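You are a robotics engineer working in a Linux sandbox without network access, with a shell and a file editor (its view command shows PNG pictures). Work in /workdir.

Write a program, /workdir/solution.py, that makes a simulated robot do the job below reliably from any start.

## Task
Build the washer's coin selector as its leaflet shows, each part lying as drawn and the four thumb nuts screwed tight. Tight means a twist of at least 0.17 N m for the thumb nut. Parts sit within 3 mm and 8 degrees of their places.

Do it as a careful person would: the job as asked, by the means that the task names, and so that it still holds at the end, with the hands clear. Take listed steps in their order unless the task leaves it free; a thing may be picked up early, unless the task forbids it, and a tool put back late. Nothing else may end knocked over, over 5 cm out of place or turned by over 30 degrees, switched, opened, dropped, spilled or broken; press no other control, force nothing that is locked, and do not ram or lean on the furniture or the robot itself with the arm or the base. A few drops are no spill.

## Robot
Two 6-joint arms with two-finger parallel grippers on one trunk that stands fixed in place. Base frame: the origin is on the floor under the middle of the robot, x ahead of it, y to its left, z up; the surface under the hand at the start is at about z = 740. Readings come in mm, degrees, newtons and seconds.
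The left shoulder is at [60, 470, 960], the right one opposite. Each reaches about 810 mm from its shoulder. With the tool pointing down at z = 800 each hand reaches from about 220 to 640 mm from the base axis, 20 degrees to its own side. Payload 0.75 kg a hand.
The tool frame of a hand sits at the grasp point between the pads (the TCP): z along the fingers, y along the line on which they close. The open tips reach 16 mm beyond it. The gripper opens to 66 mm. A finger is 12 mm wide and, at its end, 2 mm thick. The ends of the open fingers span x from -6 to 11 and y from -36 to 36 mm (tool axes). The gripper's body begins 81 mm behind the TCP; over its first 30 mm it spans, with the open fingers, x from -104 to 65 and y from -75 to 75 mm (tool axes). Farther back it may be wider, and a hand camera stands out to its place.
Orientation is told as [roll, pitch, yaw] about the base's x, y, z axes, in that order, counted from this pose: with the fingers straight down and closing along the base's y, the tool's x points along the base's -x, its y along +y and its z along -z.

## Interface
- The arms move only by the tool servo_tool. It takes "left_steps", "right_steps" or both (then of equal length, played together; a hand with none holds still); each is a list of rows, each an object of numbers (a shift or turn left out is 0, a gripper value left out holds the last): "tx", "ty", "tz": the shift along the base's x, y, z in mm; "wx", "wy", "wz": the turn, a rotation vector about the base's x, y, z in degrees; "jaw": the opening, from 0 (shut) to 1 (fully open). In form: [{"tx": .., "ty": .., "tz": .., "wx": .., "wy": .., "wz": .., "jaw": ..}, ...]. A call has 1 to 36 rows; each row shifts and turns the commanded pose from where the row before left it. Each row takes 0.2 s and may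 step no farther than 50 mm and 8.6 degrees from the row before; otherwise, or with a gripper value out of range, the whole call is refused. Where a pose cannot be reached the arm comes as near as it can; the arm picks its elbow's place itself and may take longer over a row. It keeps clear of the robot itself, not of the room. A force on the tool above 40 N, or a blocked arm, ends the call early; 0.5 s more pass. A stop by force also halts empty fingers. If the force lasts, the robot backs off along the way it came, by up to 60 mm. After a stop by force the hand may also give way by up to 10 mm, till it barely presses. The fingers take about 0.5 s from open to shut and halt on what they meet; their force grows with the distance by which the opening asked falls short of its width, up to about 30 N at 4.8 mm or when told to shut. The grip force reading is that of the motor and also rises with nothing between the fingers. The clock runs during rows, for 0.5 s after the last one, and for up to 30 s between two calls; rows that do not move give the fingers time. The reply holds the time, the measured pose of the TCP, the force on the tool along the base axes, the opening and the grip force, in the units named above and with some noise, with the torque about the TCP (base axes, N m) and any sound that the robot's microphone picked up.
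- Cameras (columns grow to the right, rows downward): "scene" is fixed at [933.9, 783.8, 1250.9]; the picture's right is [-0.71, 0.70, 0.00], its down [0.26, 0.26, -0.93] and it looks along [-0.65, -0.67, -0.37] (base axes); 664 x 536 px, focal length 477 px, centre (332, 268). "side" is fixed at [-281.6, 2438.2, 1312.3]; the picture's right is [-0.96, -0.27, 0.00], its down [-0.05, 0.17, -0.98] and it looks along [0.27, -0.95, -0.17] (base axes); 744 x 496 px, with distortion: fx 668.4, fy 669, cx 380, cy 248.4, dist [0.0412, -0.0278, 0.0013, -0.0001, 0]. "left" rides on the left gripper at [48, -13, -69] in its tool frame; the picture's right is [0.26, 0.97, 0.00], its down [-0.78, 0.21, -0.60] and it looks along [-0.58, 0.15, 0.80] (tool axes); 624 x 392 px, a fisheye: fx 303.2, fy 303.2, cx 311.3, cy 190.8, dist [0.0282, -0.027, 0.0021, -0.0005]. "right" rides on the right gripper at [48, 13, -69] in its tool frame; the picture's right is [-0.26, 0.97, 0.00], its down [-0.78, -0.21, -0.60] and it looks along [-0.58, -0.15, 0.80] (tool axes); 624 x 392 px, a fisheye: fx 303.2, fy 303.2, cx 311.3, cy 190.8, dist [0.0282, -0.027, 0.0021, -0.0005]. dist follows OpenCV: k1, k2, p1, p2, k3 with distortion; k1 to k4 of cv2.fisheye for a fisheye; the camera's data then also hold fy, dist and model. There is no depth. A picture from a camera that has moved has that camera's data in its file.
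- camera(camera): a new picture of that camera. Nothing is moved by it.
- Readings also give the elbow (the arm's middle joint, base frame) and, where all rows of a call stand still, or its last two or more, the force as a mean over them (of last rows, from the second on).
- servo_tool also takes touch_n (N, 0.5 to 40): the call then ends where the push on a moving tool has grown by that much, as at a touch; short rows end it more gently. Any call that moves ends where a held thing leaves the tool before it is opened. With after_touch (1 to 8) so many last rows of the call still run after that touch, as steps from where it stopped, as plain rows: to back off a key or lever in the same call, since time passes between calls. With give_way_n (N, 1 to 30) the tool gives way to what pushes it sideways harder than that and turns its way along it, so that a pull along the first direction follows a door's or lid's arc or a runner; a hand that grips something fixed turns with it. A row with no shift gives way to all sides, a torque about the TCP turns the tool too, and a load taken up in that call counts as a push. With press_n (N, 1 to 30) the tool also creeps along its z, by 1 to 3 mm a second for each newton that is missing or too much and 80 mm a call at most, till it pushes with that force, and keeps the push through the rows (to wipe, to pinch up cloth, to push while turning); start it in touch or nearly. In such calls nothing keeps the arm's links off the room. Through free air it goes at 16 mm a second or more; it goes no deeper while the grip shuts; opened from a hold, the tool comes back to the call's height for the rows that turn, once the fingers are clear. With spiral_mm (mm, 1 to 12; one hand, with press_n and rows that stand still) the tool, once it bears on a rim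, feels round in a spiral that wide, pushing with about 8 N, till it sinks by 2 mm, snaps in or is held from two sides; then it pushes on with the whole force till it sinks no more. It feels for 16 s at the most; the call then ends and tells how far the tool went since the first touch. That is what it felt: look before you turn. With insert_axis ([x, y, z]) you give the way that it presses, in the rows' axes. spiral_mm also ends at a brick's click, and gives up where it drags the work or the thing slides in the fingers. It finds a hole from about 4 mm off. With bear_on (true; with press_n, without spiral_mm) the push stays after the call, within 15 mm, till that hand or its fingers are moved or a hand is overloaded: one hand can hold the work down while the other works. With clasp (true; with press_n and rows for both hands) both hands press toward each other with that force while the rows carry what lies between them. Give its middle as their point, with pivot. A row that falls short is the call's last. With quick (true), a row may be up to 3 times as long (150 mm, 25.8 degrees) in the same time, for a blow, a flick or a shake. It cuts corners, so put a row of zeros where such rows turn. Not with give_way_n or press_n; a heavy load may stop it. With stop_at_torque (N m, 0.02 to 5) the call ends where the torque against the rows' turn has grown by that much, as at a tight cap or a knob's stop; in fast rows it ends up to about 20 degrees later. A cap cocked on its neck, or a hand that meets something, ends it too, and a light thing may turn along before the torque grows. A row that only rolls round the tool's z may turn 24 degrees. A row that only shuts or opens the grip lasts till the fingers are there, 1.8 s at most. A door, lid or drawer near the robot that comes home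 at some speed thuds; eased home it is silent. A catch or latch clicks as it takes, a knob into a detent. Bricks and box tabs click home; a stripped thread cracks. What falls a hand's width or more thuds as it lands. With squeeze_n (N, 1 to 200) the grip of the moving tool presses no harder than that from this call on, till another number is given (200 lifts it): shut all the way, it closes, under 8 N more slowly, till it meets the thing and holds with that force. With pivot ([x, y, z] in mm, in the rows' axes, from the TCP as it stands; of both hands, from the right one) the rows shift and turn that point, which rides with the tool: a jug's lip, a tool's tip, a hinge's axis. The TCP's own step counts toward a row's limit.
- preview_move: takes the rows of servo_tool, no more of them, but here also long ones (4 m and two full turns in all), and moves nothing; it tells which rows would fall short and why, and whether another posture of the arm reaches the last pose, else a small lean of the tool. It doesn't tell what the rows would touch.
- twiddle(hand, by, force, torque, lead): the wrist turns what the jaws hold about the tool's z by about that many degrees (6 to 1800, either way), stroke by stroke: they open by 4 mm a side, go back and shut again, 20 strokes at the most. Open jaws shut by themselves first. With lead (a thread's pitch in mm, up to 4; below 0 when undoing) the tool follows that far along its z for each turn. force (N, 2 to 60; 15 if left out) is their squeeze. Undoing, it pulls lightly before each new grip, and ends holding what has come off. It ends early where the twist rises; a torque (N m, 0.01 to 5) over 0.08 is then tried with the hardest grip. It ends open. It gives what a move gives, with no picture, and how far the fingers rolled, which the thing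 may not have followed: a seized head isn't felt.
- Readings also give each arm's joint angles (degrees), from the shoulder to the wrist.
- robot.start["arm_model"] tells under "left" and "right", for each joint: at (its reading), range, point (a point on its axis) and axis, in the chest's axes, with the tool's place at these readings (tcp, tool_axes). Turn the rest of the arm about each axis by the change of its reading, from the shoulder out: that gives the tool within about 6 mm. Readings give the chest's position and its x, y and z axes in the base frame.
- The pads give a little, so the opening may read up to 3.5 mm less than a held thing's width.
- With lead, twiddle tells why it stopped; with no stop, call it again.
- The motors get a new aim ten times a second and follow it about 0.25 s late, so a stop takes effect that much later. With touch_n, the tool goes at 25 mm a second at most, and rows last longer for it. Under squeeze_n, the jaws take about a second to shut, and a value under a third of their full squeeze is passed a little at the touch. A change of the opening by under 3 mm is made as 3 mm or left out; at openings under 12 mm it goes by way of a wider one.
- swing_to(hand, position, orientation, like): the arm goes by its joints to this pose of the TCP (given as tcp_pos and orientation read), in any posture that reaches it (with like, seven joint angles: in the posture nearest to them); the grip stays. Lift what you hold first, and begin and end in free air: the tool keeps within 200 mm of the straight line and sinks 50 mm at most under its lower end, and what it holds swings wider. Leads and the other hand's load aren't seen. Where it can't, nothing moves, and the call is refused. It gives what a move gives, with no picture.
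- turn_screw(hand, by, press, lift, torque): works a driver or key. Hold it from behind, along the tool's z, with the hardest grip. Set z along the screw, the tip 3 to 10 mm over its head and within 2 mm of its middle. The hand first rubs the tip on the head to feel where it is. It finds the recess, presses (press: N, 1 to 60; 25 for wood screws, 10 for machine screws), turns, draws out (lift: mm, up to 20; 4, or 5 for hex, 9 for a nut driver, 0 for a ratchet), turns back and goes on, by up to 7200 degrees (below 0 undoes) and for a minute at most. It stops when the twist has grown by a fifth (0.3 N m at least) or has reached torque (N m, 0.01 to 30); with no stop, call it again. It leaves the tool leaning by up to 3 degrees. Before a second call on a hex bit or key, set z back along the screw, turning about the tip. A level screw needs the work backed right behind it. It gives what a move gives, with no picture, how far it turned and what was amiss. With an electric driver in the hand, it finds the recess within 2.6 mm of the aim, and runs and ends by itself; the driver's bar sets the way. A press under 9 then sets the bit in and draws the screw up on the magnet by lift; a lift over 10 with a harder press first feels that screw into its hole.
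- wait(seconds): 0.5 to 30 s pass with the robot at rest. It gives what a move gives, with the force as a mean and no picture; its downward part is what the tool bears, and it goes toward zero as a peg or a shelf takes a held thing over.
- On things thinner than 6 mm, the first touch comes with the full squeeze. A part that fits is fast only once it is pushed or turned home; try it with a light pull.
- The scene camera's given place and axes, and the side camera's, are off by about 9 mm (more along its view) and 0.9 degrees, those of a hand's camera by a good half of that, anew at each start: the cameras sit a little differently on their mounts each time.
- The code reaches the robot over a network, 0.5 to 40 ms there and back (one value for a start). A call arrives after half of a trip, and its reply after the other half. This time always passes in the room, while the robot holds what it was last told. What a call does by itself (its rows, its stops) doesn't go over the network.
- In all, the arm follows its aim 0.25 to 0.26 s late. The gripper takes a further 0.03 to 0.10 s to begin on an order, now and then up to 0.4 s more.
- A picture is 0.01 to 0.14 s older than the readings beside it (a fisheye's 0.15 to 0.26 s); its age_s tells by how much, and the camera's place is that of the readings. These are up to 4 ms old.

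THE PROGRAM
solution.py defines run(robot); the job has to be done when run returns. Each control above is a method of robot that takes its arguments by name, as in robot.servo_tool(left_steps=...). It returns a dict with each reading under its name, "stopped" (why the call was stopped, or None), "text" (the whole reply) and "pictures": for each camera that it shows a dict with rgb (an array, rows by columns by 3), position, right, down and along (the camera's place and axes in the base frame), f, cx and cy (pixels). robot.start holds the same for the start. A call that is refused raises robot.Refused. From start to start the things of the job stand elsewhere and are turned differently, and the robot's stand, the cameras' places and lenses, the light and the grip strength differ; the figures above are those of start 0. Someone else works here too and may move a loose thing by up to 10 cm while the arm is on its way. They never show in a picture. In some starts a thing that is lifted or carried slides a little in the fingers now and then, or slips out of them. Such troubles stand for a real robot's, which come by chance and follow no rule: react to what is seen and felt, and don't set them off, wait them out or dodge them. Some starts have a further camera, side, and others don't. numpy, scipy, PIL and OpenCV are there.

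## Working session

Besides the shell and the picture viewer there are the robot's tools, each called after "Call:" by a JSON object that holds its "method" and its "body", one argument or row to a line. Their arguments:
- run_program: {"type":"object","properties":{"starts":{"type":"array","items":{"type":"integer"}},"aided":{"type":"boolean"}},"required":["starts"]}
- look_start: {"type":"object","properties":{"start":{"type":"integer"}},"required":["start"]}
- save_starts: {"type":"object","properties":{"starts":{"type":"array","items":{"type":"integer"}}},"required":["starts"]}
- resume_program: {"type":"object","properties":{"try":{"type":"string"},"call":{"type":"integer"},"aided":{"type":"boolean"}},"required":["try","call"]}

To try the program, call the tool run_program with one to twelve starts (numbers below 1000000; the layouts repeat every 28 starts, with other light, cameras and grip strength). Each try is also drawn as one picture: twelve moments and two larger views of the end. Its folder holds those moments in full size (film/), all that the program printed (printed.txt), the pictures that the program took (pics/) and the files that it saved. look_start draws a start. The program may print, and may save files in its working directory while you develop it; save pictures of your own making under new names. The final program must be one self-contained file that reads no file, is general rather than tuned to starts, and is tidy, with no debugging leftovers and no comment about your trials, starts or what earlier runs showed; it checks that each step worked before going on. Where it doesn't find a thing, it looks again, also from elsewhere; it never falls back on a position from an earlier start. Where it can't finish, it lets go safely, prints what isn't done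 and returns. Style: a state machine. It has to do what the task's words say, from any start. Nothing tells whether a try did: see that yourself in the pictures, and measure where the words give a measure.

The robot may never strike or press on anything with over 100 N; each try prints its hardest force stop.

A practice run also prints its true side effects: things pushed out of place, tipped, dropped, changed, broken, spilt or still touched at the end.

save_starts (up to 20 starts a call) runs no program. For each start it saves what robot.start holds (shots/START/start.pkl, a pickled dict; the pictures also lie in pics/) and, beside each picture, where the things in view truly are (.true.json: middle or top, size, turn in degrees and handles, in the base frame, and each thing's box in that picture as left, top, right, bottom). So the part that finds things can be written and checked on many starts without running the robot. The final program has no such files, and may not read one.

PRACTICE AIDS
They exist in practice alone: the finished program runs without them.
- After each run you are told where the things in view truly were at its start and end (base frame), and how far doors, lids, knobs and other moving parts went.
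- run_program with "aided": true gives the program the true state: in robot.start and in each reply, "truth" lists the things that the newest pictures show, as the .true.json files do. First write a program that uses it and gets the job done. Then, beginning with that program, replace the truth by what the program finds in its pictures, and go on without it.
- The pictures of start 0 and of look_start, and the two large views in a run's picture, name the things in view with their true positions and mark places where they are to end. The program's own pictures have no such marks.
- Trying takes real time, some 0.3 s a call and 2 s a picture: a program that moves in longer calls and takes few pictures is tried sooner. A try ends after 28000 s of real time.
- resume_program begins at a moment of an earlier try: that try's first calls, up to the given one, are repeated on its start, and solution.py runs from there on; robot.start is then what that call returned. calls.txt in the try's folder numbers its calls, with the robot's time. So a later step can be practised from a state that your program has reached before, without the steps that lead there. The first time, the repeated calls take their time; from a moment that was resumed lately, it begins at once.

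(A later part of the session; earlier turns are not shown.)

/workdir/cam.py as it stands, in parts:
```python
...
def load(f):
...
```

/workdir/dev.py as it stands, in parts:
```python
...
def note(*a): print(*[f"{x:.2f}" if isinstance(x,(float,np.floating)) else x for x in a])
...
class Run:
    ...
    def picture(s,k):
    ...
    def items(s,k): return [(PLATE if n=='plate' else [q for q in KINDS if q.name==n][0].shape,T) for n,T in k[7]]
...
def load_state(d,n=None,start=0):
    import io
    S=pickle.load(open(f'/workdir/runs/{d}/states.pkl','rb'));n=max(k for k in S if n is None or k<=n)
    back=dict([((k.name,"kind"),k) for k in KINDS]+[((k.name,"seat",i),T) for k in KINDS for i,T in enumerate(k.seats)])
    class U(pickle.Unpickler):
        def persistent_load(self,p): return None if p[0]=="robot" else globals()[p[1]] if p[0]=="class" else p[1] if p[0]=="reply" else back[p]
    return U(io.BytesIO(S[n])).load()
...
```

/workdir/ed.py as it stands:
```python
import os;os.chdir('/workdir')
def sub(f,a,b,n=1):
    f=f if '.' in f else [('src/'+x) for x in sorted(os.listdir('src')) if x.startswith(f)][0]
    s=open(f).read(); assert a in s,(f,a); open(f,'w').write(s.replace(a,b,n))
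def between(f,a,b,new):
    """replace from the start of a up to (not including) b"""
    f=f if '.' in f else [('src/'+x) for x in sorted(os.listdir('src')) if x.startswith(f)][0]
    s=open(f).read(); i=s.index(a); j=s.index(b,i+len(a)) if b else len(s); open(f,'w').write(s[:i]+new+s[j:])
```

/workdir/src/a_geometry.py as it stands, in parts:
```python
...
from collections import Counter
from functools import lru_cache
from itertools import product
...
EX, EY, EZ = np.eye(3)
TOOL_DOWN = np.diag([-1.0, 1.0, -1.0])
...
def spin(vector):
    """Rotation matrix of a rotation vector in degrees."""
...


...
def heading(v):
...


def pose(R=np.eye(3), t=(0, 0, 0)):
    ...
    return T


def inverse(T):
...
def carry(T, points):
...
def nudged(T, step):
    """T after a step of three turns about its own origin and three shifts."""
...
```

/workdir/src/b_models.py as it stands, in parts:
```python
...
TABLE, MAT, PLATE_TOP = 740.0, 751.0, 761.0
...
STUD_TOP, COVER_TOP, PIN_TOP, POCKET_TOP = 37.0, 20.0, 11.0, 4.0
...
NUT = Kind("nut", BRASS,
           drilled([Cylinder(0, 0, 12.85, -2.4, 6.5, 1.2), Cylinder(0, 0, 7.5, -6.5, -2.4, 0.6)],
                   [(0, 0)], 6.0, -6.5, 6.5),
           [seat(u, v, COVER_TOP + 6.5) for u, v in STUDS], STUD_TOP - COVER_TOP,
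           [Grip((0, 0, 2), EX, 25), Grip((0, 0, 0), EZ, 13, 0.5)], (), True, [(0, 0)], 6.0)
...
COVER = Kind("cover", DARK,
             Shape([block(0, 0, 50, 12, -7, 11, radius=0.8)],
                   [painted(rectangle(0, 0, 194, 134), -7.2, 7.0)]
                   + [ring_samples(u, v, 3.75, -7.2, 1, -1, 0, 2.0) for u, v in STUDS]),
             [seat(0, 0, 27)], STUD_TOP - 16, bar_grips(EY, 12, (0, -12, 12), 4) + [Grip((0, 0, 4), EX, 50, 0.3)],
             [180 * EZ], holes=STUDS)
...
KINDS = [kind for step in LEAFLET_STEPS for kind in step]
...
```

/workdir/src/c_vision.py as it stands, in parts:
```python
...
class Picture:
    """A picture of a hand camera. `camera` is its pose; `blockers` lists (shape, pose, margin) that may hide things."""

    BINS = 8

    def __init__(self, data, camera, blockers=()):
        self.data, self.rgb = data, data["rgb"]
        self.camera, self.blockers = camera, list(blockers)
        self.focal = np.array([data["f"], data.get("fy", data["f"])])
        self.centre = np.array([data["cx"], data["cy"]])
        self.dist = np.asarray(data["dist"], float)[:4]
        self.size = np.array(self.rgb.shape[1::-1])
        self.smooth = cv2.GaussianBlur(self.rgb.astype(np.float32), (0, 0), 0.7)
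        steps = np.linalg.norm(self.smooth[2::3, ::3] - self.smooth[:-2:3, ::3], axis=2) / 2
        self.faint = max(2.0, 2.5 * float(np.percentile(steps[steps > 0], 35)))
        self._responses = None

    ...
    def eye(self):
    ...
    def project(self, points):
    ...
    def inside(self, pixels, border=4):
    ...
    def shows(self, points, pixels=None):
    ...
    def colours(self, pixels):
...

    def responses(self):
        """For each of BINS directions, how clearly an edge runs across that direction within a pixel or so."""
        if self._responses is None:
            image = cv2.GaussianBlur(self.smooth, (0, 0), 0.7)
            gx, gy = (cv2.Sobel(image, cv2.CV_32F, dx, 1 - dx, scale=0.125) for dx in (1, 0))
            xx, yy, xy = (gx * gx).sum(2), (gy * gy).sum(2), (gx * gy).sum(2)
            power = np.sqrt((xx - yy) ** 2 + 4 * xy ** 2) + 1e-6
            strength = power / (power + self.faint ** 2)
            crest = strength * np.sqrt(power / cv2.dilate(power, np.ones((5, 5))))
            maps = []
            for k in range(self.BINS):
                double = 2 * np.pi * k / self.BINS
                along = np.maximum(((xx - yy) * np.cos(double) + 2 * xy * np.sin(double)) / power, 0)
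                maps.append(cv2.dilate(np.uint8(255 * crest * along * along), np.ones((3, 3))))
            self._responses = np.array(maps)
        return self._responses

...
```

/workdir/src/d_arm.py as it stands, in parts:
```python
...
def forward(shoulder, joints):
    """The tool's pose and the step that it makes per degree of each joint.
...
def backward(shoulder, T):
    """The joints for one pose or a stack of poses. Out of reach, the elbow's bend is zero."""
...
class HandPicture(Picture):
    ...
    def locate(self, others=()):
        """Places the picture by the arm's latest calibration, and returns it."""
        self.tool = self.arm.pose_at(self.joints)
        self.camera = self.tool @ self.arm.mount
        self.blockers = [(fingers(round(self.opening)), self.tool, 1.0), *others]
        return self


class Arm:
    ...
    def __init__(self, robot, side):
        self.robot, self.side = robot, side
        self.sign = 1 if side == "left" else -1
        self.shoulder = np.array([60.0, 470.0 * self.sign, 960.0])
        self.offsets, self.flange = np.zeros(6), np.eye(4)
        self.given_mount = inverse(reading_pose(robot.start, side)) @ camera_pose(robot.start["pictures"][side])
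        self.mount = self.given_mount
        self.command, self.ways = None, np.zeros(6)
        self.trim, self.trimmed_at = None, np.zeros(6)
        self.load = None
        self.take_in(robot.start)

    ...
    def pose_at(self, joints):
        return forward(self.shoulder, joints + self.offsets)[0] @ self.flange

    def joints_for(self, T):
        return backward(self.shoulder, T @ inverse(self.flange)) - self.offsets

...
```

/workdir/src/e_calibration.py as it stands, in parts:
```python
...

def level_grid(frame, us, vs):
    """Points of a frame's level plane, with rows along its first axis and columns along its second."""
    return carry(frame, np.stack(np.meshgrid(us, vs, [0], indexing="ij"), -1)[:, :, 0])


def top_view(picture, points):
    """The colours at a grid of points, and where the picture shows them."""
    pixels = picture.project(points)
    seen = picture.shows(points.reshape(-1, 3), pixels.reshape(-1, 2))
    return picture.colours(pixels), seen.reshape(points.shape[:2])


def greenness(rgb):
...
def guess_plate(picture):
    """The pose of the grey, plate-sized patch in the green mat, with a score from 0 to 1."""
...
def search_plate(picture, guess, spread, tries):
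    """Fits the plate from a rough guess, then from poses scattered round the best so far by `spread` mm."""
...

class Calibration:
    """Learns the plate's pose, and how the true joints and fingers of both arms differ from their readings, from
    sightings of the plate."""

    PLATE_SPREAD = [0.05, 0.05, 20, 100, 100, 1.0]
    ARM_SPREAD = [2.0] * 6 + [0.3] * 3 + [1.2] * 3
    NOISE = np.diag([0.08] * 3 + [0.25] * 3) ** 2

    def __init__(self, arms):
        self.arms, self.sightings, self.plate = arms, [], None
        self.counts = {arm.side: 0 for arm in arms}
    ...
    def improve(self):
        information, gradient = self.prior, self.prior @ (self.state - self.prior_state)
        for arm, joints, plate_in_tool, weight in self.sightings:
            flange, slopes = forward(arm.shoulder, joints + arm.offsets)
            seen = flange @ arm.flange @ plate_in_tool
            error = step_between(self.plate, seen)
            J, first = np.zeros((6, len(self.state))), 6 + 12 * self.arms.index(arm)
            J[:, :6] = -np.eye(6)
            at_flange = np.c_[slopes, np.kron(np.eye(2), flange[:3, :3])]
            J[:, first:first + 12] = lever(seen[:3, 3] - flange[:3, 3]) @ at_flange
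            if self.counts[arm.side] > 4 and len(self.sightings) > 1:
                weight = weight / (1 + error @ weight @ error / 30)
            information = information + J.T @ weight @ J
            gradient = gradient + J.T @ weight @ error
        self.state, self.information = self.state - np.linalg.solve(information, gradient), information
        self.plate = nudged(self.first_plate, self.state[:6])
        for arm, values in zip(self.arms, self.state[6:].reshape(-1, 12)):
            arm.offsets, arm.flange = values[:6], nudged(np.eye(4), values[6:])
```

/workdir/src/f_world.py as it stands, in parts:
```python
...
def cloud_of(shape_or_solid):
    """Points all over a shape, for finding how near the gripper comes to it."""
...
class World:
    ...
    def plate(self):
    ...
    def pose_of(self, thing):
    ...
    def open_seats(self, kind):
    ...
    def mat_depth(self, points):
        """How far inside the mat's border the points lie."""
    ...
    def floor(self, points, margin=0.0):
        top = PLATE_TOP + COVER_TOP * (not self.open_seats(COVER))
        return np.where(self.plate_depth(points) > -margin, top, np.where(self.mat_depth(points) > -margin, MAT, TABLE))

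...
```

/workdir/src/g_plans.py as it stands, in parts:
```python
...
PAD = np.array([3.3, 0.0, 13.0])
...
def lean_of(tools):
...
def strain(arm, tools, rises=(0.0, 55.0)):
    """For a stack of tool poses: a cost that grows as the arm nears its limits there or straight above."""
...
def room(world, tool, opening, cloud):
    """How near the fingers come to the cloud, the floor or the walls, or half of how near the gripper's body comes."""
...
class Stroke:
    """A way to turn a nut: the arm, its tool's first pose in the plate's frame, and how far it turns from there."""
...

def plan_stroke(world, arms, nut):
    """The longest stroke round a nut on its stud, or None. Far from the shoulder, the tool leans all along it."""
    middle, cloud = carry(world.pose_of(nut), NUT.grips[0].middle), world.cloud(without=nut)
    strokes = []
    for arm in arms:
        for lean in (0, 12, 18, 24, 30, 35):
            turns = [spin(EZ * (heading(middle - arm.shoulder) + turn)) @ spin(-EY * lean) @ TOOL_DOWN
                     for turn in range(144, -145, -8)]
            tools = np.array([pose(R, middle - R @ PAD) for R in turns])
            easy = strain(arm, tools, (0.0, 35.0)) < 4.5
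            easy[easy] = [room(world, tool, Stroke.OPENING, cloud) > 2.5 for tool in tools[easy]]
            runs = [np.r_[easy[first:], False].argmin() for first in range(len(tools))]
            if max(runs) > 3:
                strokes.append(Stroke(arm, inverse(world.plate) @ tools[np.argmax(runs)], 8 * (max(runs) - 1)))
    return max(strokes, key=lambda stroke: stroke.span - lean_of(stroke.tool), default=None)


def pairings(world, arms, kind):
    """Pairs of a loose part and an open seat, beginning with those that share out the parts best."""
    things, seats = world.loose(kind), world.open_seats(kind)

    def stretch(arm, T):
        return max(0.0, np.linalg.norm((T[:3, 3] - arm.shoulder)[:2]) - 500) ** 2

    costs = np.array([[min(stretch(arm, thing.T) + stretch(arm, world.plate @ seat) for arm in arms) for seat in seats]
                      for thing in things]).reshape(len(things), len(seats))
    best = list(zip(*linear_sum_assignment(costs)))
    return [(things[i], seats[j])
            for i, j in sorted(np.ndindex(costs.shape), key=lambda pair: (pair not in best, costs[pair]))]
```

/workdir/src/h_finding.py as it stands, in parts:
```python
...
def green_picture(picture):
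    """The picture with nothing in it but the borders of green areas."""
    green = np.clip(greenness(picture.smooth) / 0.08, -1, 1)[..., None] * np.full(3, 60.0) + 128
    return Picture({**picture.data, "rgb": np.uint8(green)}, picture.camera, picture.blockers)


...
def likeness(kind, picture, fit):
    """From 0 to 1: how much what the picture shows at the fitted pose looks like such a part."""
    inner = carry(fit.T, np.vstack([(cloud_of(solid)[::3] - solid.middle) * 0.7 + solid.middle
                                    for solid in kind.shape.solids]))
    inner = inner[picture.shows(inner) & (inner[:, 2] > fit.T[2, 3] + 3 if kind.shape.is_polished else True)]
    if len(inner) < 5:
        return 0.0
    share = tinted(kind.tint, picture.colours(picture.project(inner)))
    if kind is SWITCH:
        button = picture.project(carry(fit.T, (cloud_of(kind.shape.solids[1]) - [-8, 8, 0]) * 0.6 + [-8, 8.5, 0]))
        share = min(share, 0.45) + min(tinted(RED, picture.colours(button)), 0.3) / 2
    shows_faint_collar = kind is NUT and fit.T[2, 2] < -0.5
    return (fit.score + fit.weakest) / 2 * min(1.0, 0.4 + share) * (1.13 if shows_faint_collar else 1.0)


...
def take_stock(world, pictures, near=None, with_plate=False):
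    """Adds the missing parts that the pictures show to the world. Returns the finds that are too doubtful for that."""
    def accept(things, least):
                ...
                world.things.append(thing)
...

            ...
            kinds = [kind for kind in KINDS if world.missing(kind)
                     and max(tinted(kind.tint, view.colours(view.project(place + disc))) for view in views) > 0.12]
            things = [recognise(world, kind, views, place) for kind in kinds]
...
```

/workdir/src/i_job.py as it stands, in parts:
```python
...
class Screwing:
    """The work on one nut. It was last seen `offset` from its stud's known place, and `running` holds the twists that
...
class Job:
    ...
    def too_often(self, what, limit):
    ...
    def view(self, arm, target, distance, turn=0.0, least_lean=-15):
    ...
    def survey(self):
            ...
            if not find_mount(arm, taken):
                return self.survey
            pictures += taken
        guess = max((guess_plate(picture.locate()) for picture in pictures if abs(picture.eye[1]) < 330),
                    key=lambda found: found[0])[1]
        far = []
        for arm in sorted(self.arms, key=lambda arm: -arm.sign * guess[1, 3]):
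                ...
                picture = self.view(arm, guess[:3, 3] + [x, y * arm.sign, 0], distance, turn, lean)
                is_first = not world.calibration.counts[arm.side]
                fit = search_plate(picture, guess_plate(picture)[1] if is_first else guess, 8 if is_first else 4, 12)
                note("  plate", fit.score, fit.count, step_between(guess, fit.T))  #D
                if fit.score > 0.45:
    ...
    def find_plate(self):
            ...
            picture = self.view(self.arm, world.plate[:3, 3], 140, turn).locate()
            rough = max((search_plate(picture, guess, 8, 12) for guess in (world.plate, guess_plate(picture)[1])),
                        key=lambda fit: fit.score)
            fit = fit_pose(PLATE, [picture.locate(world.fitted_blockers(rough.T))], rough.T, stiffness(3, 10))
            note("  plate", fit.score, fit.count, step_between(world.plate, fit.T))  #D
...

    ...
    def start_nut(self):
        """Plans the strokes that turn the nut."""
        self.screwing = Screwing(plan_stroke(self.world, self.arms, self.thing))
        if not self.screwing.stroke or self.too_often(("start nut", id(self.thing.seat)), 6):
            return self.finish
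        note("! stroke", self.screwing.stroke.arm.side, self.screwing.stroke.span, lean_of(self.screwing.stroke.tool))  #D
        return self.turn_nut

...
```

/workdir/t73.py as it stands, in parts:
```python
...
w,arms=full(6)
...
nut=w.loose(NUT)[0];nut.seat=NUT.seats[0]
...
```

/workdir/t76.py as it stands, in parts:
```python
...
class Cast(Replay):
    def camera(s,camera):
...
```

```bash
cd /workdir && cat > e7.py <<'EOF'
from ed import *
sub('c','''    """A picture of a hand camera. `camera` is its pose; `blockers` lists (shape, pose, margin) that may hide things."""
''','''    """A picture of a hand camera. `camera` is its pose, `blockers` lists (shape, pose, margin) that may hide things,
    and `gains` take the camera's cast out of its colours."""
''')
sub('c','''        self.camera, self.blockers = camera, list(blockers)
        self.focal''','''        self.camera, self.blockers, self.gains = camera, list(blockers), np.ones(3)
        self.focal''')
sub('c','''    def responses(self):''','''    def balanced(self, colours):
        """The colours without the cast. A channel at its limit is not dimmed, since it may be brighter than it shows."""
        clipped = np.clip((colours - 242) / 10, 0, 1)
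        return np.float32(np.minimum(colours * (self.gains + clipped * np.maximum(1 - self.gains, 0)), 255))

    def colours_at(self, points):
        return self.balanced(self.colours(self.project(points)))

    def responses(self):''')
sub('d','''        self.camera = self.tool @ self.arm.mount
''','''        self.camera, self.gains = self.tool @ self.arm.mount, self.arm.gains
''')
sub('d','''        self.mount = self.given_mount
''','''        self.mount, self.gains = self.given_mount, np.ones(3)
''')
sub('e','''def level_grid(''','''# The logarithms of red, green and blue over green with which a camera without a cast shows the fingers, and the share
# of its cast on these dark things that it has on light ones.
FINGER_COLOUR, CAST_SHARE = np.array([0.22, 0.0, -0.245]), 0.62


def find_cast(arm, pictures):
    """Finds the camera's colour cast from the fingers, which stay dark in pictures with various backgrounds."""
    images = np.array([picture.smooth for picture in pictures])
    lit = pictures[0].inside(np.indices(pictures[0].size).T)
    brightest = images.max((0, 3))
    colour = images.mean(0)[lit & (brightest <= np.percentile(brightest[lit], 20))].mean(0) + 0.1
    arm.gains = np.exp(CAST_SHARE * (FINGER_COLOUR - np.log(colour / colour[1])))


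def level_grid(''')
sub('e','''    return picture.colours(pixels), seen.reshape''','''    return picture.balanced(picture.colours(pixels)), seen.reshape''')
sub('h','greenness(picture.smooth)','greenness(picture.balanced(picture.smooth))')
sub('h','picture.colours(picture.project(inner))','picture.colours_at(inner)')
sub('h','''button = picture.project(carry(fit.T, (cloud_of(kind.shape.solids[1]) - [-8, 8, 0]) * 0.6 + [-8, 8.5, 0]))''','''button = carry(fit.T, (cloud_of(kind.shape.solids[1]) - [-8, 8, 0]) * 0.6 + [-8, 8.5, 0])''')
sub('h','picture.colours(button)','picture.colours_at(button)')
sub('h','view.colours(view.project(place + disc))','view.colours_at(place + disc)')
sub('i','''                return self.survey
            pictures += taken
''','''                return self.survey
            find_cast(arm, taken)
            note("  gains", arm.gains)  #D
            pictures += taken
''')
sub('i','''                is_first = not world.calibration.counts[arm.side]
                fit = search_plate(picture, guess_plate(picture)[1] if is_first else guess, 8 if is_first else 4, 12)
''','''                if world.calibration.counts[arm.side]:
                    fit = search_plate(picture, guess, 4, 12)
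                else:
                    fit = rediscover_plate(picture, guess)
''')
sub('i','''            rough = max((search_plate(picture, guess, 8, 12) for guess in (world.plate, guess_plate(picture)[1])),
                        key=lambda fit: fit.score)
''','''            rough = rediscover_plate(picture, world.plate)
''')
sub('e','''class Calibration:''','''def rediscover_plate(picture, guess):
    """Fits the plate where the picture suggests it and where it was guessed to be, and takes the better fit."""
    return max((search_plate(picture, T, 8, 12) for T in (guess_plate(picture)[1], guess)), key=lambda fit: fit.score)


class Calibration:''')
# the floor over the plate follows the plate as the arms see it
sub('f','''        top = PLATE_TOP + COVER_TOP * (not self.open_seats(COVER))
''','''        """The height of what lies under the points. The plate's is taken as the arms have come to see it."""
        normal = self.plate[:3, 2]
        top = self.plate[2, 3] - (points - self.plate[:3, 3])[..., :2] @ normal[:2] / normal[2]
        top = top + COVER_TOP * (not self.open_seats(COVER))
''')
between('g','def plan_stroke(','def pairings(','''def plan_stroke(world, arms, nut, most_strain, least_room):
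    """The longest stroke round a nut on its stud, or None. Far from the shoulder, the tool leans all along it."""
    middle, cloud = carry(world.pose_of(nut), NUT.grips[0].middle), world.cloud(without=nut)
    strokes = []
    for arm in arms:
        for lean in (0, 12, 18, 24, 30, 35):
            turns = [spin(EZ * (heading(middle - arm.shoulder) + turn)) @ spin(-EY * lean) @ TOOL_DOWN
                     for turn in range(144, -145, -8)]
            tools = np.array([pose(R, middle - R @ PAD) for R in turns])
            easy = strain(arm, tools, (0.0, 35.0)) < most_strain
            easy[easy] = [room(world, tool, Stroke.OPENING, cloud) > least_room for tool in tools[easy]]
            runs = [np.r_[easy[first:], False].argmin() for first in range(len(tools))]
            if max(runs) > 3:
                strokes.append(Stroke(arm, inverse(world.plate) @ tools[np.argmax(runs)], 8 * (max(runs) - 1)))
    return max(strokes, key=lambda stroke: stroke.span - lean_of(stroke.tool), default=None)


''')
sub('i','''        """Plans the strokes that turn the nut."""
        self.screwing = Screwing(plan_stroke(self.world, self.arms, self.thing))
        if not self.screwing.stroke or self.too_often(("start nut", id(self.thing.seat)), 6):
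            return self.finish
''','''        """Plans the strokes that turn the nut, with less ease and room if need be."""
        if self.too_often(("start nut", id(self.thing.seat)), 6):
            return self.finish
        plan = partial(plan_stroke, self.world, self.arms, self.thing)
        self.screwing = Screwing(plan(4.5, 2.5) or plan(15.0, 1.0))
        if not self.screwing.stroke:
            self.doubts.append(self.thing)
            return self.choose
''')
sub('a','import lru_cache','import lru_cache, partial')
EOF
python3 e7.py && cat > t78.py <<'EOF'
from dev import *
import io
X=[]
back=dict([((k.name,"kind"),k) for k in KINDS]+[((k.name,"seat",i),T) for k in KINDS for i,T in enumerate(k.seats)])
class U(pickle.Unpickler):
    def persistent_load(self,p): return None if p[0]=="robot" else globals()[p[1]] if p[0]=="class" else p[1] if p[0]=="reply" else back[p]
for d in sorted(glob.glob('runs/03[4-7]_*')):
    try: S=pickle.load(open(d+'/states.pkl','rb'))
    except Exception: continue
    for n,b in S.items():
        if b'carry' not in b[-30:]: continue
        job,name=U(io.BytesIO(b)).load();th=job.thing;w=job.world
        if th.T[2,2]>.995 and w.mat_depth(th.T[:3,3])>10 and th.kind is not COVER and job.counts['peck']==0:
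            X.append((w.plate[2,3]-761,th.T[2,3]-MAT-th.kind.half_height,np.linalg.norm(th.T[:2,3]-w.plate[:2,3]),KINDS.index(th.kind)))
X=np.array(X);print(len(X),X.mean(0),X.std(0))
for lo,hi in((-5,-1),(-1,0),(0,1),(1,2),(2,3),(3,6)):
    m=(X[:,0]>=lo)&(X[:,0]<hi);print(lo,hi,m.sum(),'near',X[m&(X[:,2]<220),1].mean().round(2),'far',X[m&(X[:,2]>=220),1].mean().round(2),'sd',X[m,1].std().round(2))
EOF
python3 t78.py; python3 t73.py | tail -7
```

```text
519 [  0.36   0.12 256.23   6.83] [  0.87   1.95 106.31   3.6 ]
-5 -1 24 near -0.97 far -1.12 sd 1.15
-1 0 152 near -0.93 far -0.38 sd 1.15
0 1 247 near 0.32 far 0.24 sd 2.36
1 2 69 near 0.58 far 1.13 sd 1.06
2 3 23 near 1.65 far 2.23 sd 1.03
3 6 4 near 2.19 far 2.61 sd 1.15
037_start44 [478.43  52.9  761.02] [ 0.06 -0.17] mat [441.2   52.28 751.26] leaf [ 28.93 264.99  -5.94]
037_start47 [ 483.19 -108.06  760.08] [0.03 0.17] mat [ 452.54 -105.78  750.78] leaf [-88.5  218.03  -6.71]
037_start49 [477.66 -51.32 759.11] [-0.    0.07] mat [443.92 -51.46 750.55] leaf [-50.09 228.64  -6.05]
037_start50 [ 480.87 -152.37  761.59] [-0.24 -0.08] mat [ 442.95 -150.31  750.56] leaf [-47.67 253.48  -6.94]
037_start59 [480.14 -41.75 764.04] [ 0.16 -0.38] mat [450.71 -51.98 751.29] leaf [-10.52 244.02  -5.98]
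037_start63 [488.56  43.65 761.59] [-0.03 -0.14] mat [451.99  43.72 751.46] leaf [ 34.22 252.22  -6.23]
037_start65 [488.81  47.69 762.63] [-0.05 -0.18] mat [452.35  48.54 751.38] leaf [-47.43 258.37  -5.96]Traceback (most recent call last):
  File "/workdir/t73.py", line 13, in <module>
    w.calibration.plate=pose(spin(-90*EZ),[534,0,z]);s=plan_stroke(w,arms,nut);print(z,f"{s.span}/{lean_of(s.tool):.0f}" if s else 'NONE')
                                                       ~~~~~~~~~~~^^^^^^^^^^^^
TypeError: plan_stroke() missing 2 required positional arguments: 'most_strain' and 'least_room'
```

```bash
cd /workdir && cat > e8.py <<'EOF'
from ed import *
between('f','''        """The height of what lies under the points.''','''        return np.where(self.plate_depth''','''        top = PLATE_TOP + COVER_TOP * (not self.open_seats(COVER))
''')
sub('d','''        self.offsets, self.flange = np.zeros(6), np.eye(4)
''','''        self.true_shoulder, self.offsets, self.flange = self.shoulder, np.zeros(6), np.eye(4)
''')
sub('d','forward(self.shoulder, joints + self.offsets)','forward(self.true_shoulder, joints + self.offsets)')
sub('d','backward(self.shoulder, T @ inverse(self.flange))','backward(self.true_shoulder, T @ inverse(self.flange))')
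sub('e','forward(arm.shoulder, joints + arm.offsets)','forward(arm.true_shoulder, joints + arm.offsets)')
sub('e','''nudged(self.first_plate, self.state[:6])
''','''nudged(self.first_plate, np.r_[self.state[:5], 0])
''')
sub('e','''nudged(np.eye(4), values[6:])
''','''nudged(np.eye(4), values[6:])
            arm.true_shoulder = arm.shoulder - self.state[5] * EZ
''')
sub('e','''    sightings of the plate."""''','''    sightings of the plate. Its height is known, so what it seems to lie too high is taken off the shoulders."""''')
EOF
python3 e8.py && grep -n "shoulder" src/*.py | grep -v "^src/g\|^src/i" | cut -c1-170; sed -i 's/plan_stroke(w,arms,nut)/plan_stroke(w,arms,nut,4.5,2.5)/' t72.py t73.py; (timeout 560 python3 t76.py '039_start118,039_start130,039_start126,039_start132' same,cool,warm,green,pink)
```

```text
src/d_arm.py:17:def forward(shoulder, joints):
src/d_arm.py:22:    R, point, axes, points = np.eye(3), np.array(shoulder, float), [], []
src/d_arm.py:32:def backward(shoulder, T):
src/d_arm.py:34:    wrist = T[..., :3, 3] - HAND * T[..., :3, 2] - shoulder
src/d_arm.py:101:        self.shoulder = np.array([60.0, 470.0 * self.sign, 960.0])
src/d_arm.py:102:        self.true_shoulder, self.offsets, self.flange = self.shoulder, np.zeros(6), np.eye(4)
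src/d_arm.py:112:        self.joints = backward(self.shoulder, reading_pose(reply, self.side))
src/d_arm.py:125:        return forward(self.true_shoulder, joints + self.offsets)[0] @ self.flange
src/d_arm.py:128:        return backward(self.true_shoulder, T @ inverse(self.flange)) - self.offsets
src/d_arm.py:144:        self.joints = backward(self.shoulder, camera_pose(data) @ inverse(self.given_mount))
src/d_arm.py:149:        T, self.command = forward(self.shoulder, aim)[0], None
src/d_arm.py:166:            T = forward(self.shoulder, aim)[0]
src/d_arm.py:255:        goal, axis, tips = self.joints_for(T), unit(np.cross(EZ, T[:3, 3] - self.shoulder)), carry(T, self.TIPS)
src/d_arm.py:285:        torques = -push * np.degrees(forward(self.shoulder, goal)[1][5]) / 1000
src/e_calibration.py:98:    sightings of the plate. Its height is known, so what it seems to lie too high is taken off the shoulders."""
src/e_calibration.py:128:            flange, slopes = forward(arm.true_shoulder, joints + arm.offsets)
src/e_calibration.py:143:            arm.true_shoulder = arm.shoulder - self.state[5] * EZ
039_start118 same: plate min 0.61 false [] lead [] MISSING [] (26s)
039_start118 cool: plate min 0.61 false [] lead [] MISSING [] (28s)
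039_start118 warm: plate min 0.61 false [] lead [] MISSING [] (32s)
039_start118 green: plate min 0.61 false [] lead [] MISSING [] (27s)
039_start118 pink: plate min 0.61 false [] lead [] MISSING [] (29s)
039_start130 same: plate min 0.60 false [] lead [] MISSING [] (35s)
039_start130 cool: plate min 0.60 false [] lead [] MISSING [] (32s)
039_start130 warm: plate min 0.60 false [] lead [] MISSING [] (44s)
039_start130 green: plate min 0.60 false [] lead [] MISSING [] (36s)
039_start130 pink: plate min 0.60 false [] lead [] MISSING [] (43s)
039_start126 same: plate min 0.64 false [] lead ['lever', 'spacer'] MISSING [] (36s)
039_start126 cool: plate min 0.64 false [] lead ['lever', 'spacer'] MISSING [] (39s)
039_start126 warm: plate min 0.63 false [] lead ['lever', 'spacer'] MISSING [] (42s)
039_start126 green: plate min 0.65 false [] lead ['lever', 'spacer'] MISSING [] (32s)
039_start126 pink: plate min 0.63 false [] lead ['lever', 'spacer'] MISSING [] (35s)
039_start132 same: plate min 0.61 false [] lead [] MISSING [] (31s)
039_start132 cool: plate min 0.62 false [] lead [] MISSING [] (31s)
039_start132 warm: plate min 0.60 false [] lead [] MISSING [] (38s)
039_start132 green: plate min 0.62 false [] lead [] MISSING [] (27s)
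039_start132 pink: plate min 0.61 false [] lead [] MISSING [] (28s)
```

```bash
cd /workdir && ls && ls src && wc -l src/*.py && awk 'length>120{print FILENAME": "FNR": "length}' src/*.py
```

```text
Vs.pkl
Vs2.pkl
Vs3.pkl
an1.py
an2.py
an3.py
an4.py
an5.py
an6.py
an7.py
an8.py
an9.py
ba2.py
ba_finger.py
ba_parts.py
ba_plate.py
ba_plate2.py
backoff.pkl
base_exp.py
build.py
cam.py
casts.pkl
conf.pkl
dev.py
dg.py
downs.pkl
e1.py
e2.py
e3.py
e4.py
e5.py
e6.py
e7.py
e8.py
ed.py
exp1.py
exp1a.py
exp2.py
exp3.py
exp4.py
exp5.py
exp6.py
exp7.py
final_v9.py
flipnuts.pkl
harness.py
ins.pkl
kin.py
lib0.py
mock.py
offs.pkl
old_d_arm.py
pics
places.pkl
q.py
rec.pkl
runs
shots
show.sh
solution.py
src
src_bak1
src_bak2
src_bak3
src_bak4
src_bak5
src_bak6
src_bak7
src_bak8
src_bak9
start0
sv.py
t1.py
t10.py
t11.py
t12.py
t13.py
t14.py
t15.py
t16.py
t17.py
t18.py
t19.py
t2.py
t20.py
t21.py
t22.py
t23.py
t24.py
t25.py
t26.py
t27.py
t28.py
t29.py
t3.py
t30.out
t30.py
t31.py
t32.py
t33.py
t34.py
t35.py
t36.py
t37.py
t38.pkl
t38.py
t39.py
t4.py
t40.py
t41.py
t42.py
t43.py
t44.py
t45.py
t46.py
t47.py
t48.py
t49.py
t5.py
t50.py
t51.py
t52.py
t53.py
t54.py
t55.py
t56.py
t57.py
t58.py
t59.py
t6.py
t60.py
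t61.py
t62.py
t63.py
t64.py
t65.py
t66.py
t67.py
t67a.out
t67b.out
t68.py
t7.py
t70.py
t71.py
t72.py
t73.py
t74.py
t75.py
t76.py
t77.py
t78.py
t8.out
t8.py
t9.py
tints.pkl
tr.py
truth_tab.py
vk.py
vq.py
vw.py
vz.py
x.py
a_geometry.py
b_models.py
c_vision.py
d_arm.py
e_calibration.py
f_world.py
g_plans.py
h_finding.py
i_job.py
   255 src/a_geometry.py
   197 src/b_models.py
   192 src/c_vision.py
   301 src/d_arm.py
   143 src/e_calibration.py
   212 src/f_world.py
   375 src/g_plans.py
   283 src/h_finding.py
   652 src/i_job.py
  2610 total
src/c_vision.py: 74: 121
src/h_finding.py: 281: 156
src/i_job.py: 39: 129
src/i_job.py: 150: 132
src/i_job.py: 283: 262
src/i_job.py: 375: 128
src/i_job.py: 467: 161
src/i_job.py: 529: 122
src/i_job.py: 551: 134
```

```bash
cd /workdir && cat build.py && cat mock.py | head -80
```

```text
import glob,sys,re
src='\n\n\n'.join(open(f).read().strip('\n') for f in sorted(glob.glob('/workdir/src/*.py')))+'\n'
if sys.argv[1:]==['final']: src=''.join(l for l in src.splitlines(True) if not l.rstrip().endswith('#D'))
else: src+=''.join('\n\n'+open(f).read() for f in sys.argv[1:])+open('/workdir/harness.py').read()
compile(src,'solution.py','exec');open('/workdir/solution.py','w').write(src);print(len(src.splitlines()),'lines')
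"""logic test: perfect arm, faked fits, random troubles"""
import t8,sys,random
from t8 import *
import dev
G=dev.__dict__
class Mock:
    class Refused(Exception): pass
    def __init__(s,n):
        s.start=Still(n).start;s.T={h:reading_pose(s.start,h) for h in('left','right')};s.w=dict(left=66.,right=66.);s.n=0;s.turn={}
    def true(s,h):
        sh=np.array([60,470*(1 if h=='left' else -1),960.]);q=backward(sh,s.T[h])
        return forward(sh,q-usual_lead(q,[a for a in s.job.arms if a.side==h][0].ways))[0]
    def reply(s,stopped=None):
        s.n+=1;r=dict(stopped=stopped,text='')
        for h in s.T:
            T=s.true(h);r.update({h+'_tcp_pos':T[:3,3],h+'_orientation':Rotation.from_matrix(T[:3,:3]@TOOL_DOWN).as_euler('xyz',degrees=True),h+'_grip_width':s.w[h],h+'_finger_force':20,h+'_joint angles':[0]*7,h+'_force':[0,0,0],h+'_wrist_torque':T[:3,2]*-(.35 if s.job.thing and s.job.thing.height<.2 else .06)})
        return r
    def swing_to(s,hand,position,orientation,like):
        s.T[hand]=pose(Rotation.from_euler('xyz',orientation,degrees=True).as_matrix()@TOOL_DOWN,position);return s.reply()
    def servo_tool(s,**k):
        h='left' if 'left_steps' in k else 'right';j=s.job
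        for row in k[h+'_steps']:
            st=np.array([row.get(a,0.) for a in Arm.ROW_KEYS]);assert np.linalg.norm(st[3:])<=50 and np.linalg.norm(st[:3])<=24;s.T[h]=nudged(s.T[h],st)
            if 'jaw' in row: s.w[h]=row['jaw']*66 or (23.5 if j.thing.seat is not None else j.move.hold.grip.width)
        if random.random()<P/10 and j.arm.load: s.w[h]=0
        return s.reply('force' if random.random()<P/40 or k.get('stop_at_torque')==.12 and j.thing.height<.3 else None)
    def camera(s,camera):
        a=[a for a in s.job.arms if a.side==camera][0];C=s.true(camera)@a.given_mount;s.n+=1
        return dict(pictures={camera:{**s.start['pictures'][camera],'position':C[:3,3],'right':C[:3,0],'down':C[:3,1],'along':C[:3,2]}})
P=float(sys.argv[1])
def fake(shape,pics,T,weights,spans=(),expected=None):
    T=T if expected is None else expected
    return Fit(T,.8 if random.random()>P else .1,.8,100,np.eye(6)*.01)
G['fit_pose']=fake;Picture.best_shift=lambda s,shape,T,span:(.8,T);G['likeness']=lambda k,p,f:f.score;time.sleep=lambda t:0
G['search_plate']=lambda p,g,*a:fake(0,0,job.world.plate,0);G['guess_plate']=lambda p:(1,job.world.plate)
def stock(w,pics,near=None,with_plate=False):
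    odd_map(w,pics,with_plate)
    for k in KINDS:
        if w.missing(k): sp=free_spots(w,job.arms,Thing(k,np.eye(4)))[0];w.things.append(Thing(k,pose(spin(-90*EZ),sp+EZ*k.half_height),.8))
    return []
G['take_stock']=stock
lines=[];G['note']=lambda *a:lines.append(' '.join(str(x) for x in a))
for n in map(int,sys.argv[2:]):
    random.seed(n);r=Mock(n);job=r.job=Job(r);w,_=full(n);w.calibration.arms=job.arms;job.world=w;w.calibration.add=lambda *a:0;job.arm=job.arms[0];t0=time.time()
    stock(w,[]);stock(w,[]);job.run(job.choose);print(n,r.n,round(time.time()-t0),Counter(l.split()[1] for l in lines if l[:2] in('==','! ')));lines.clear()
```

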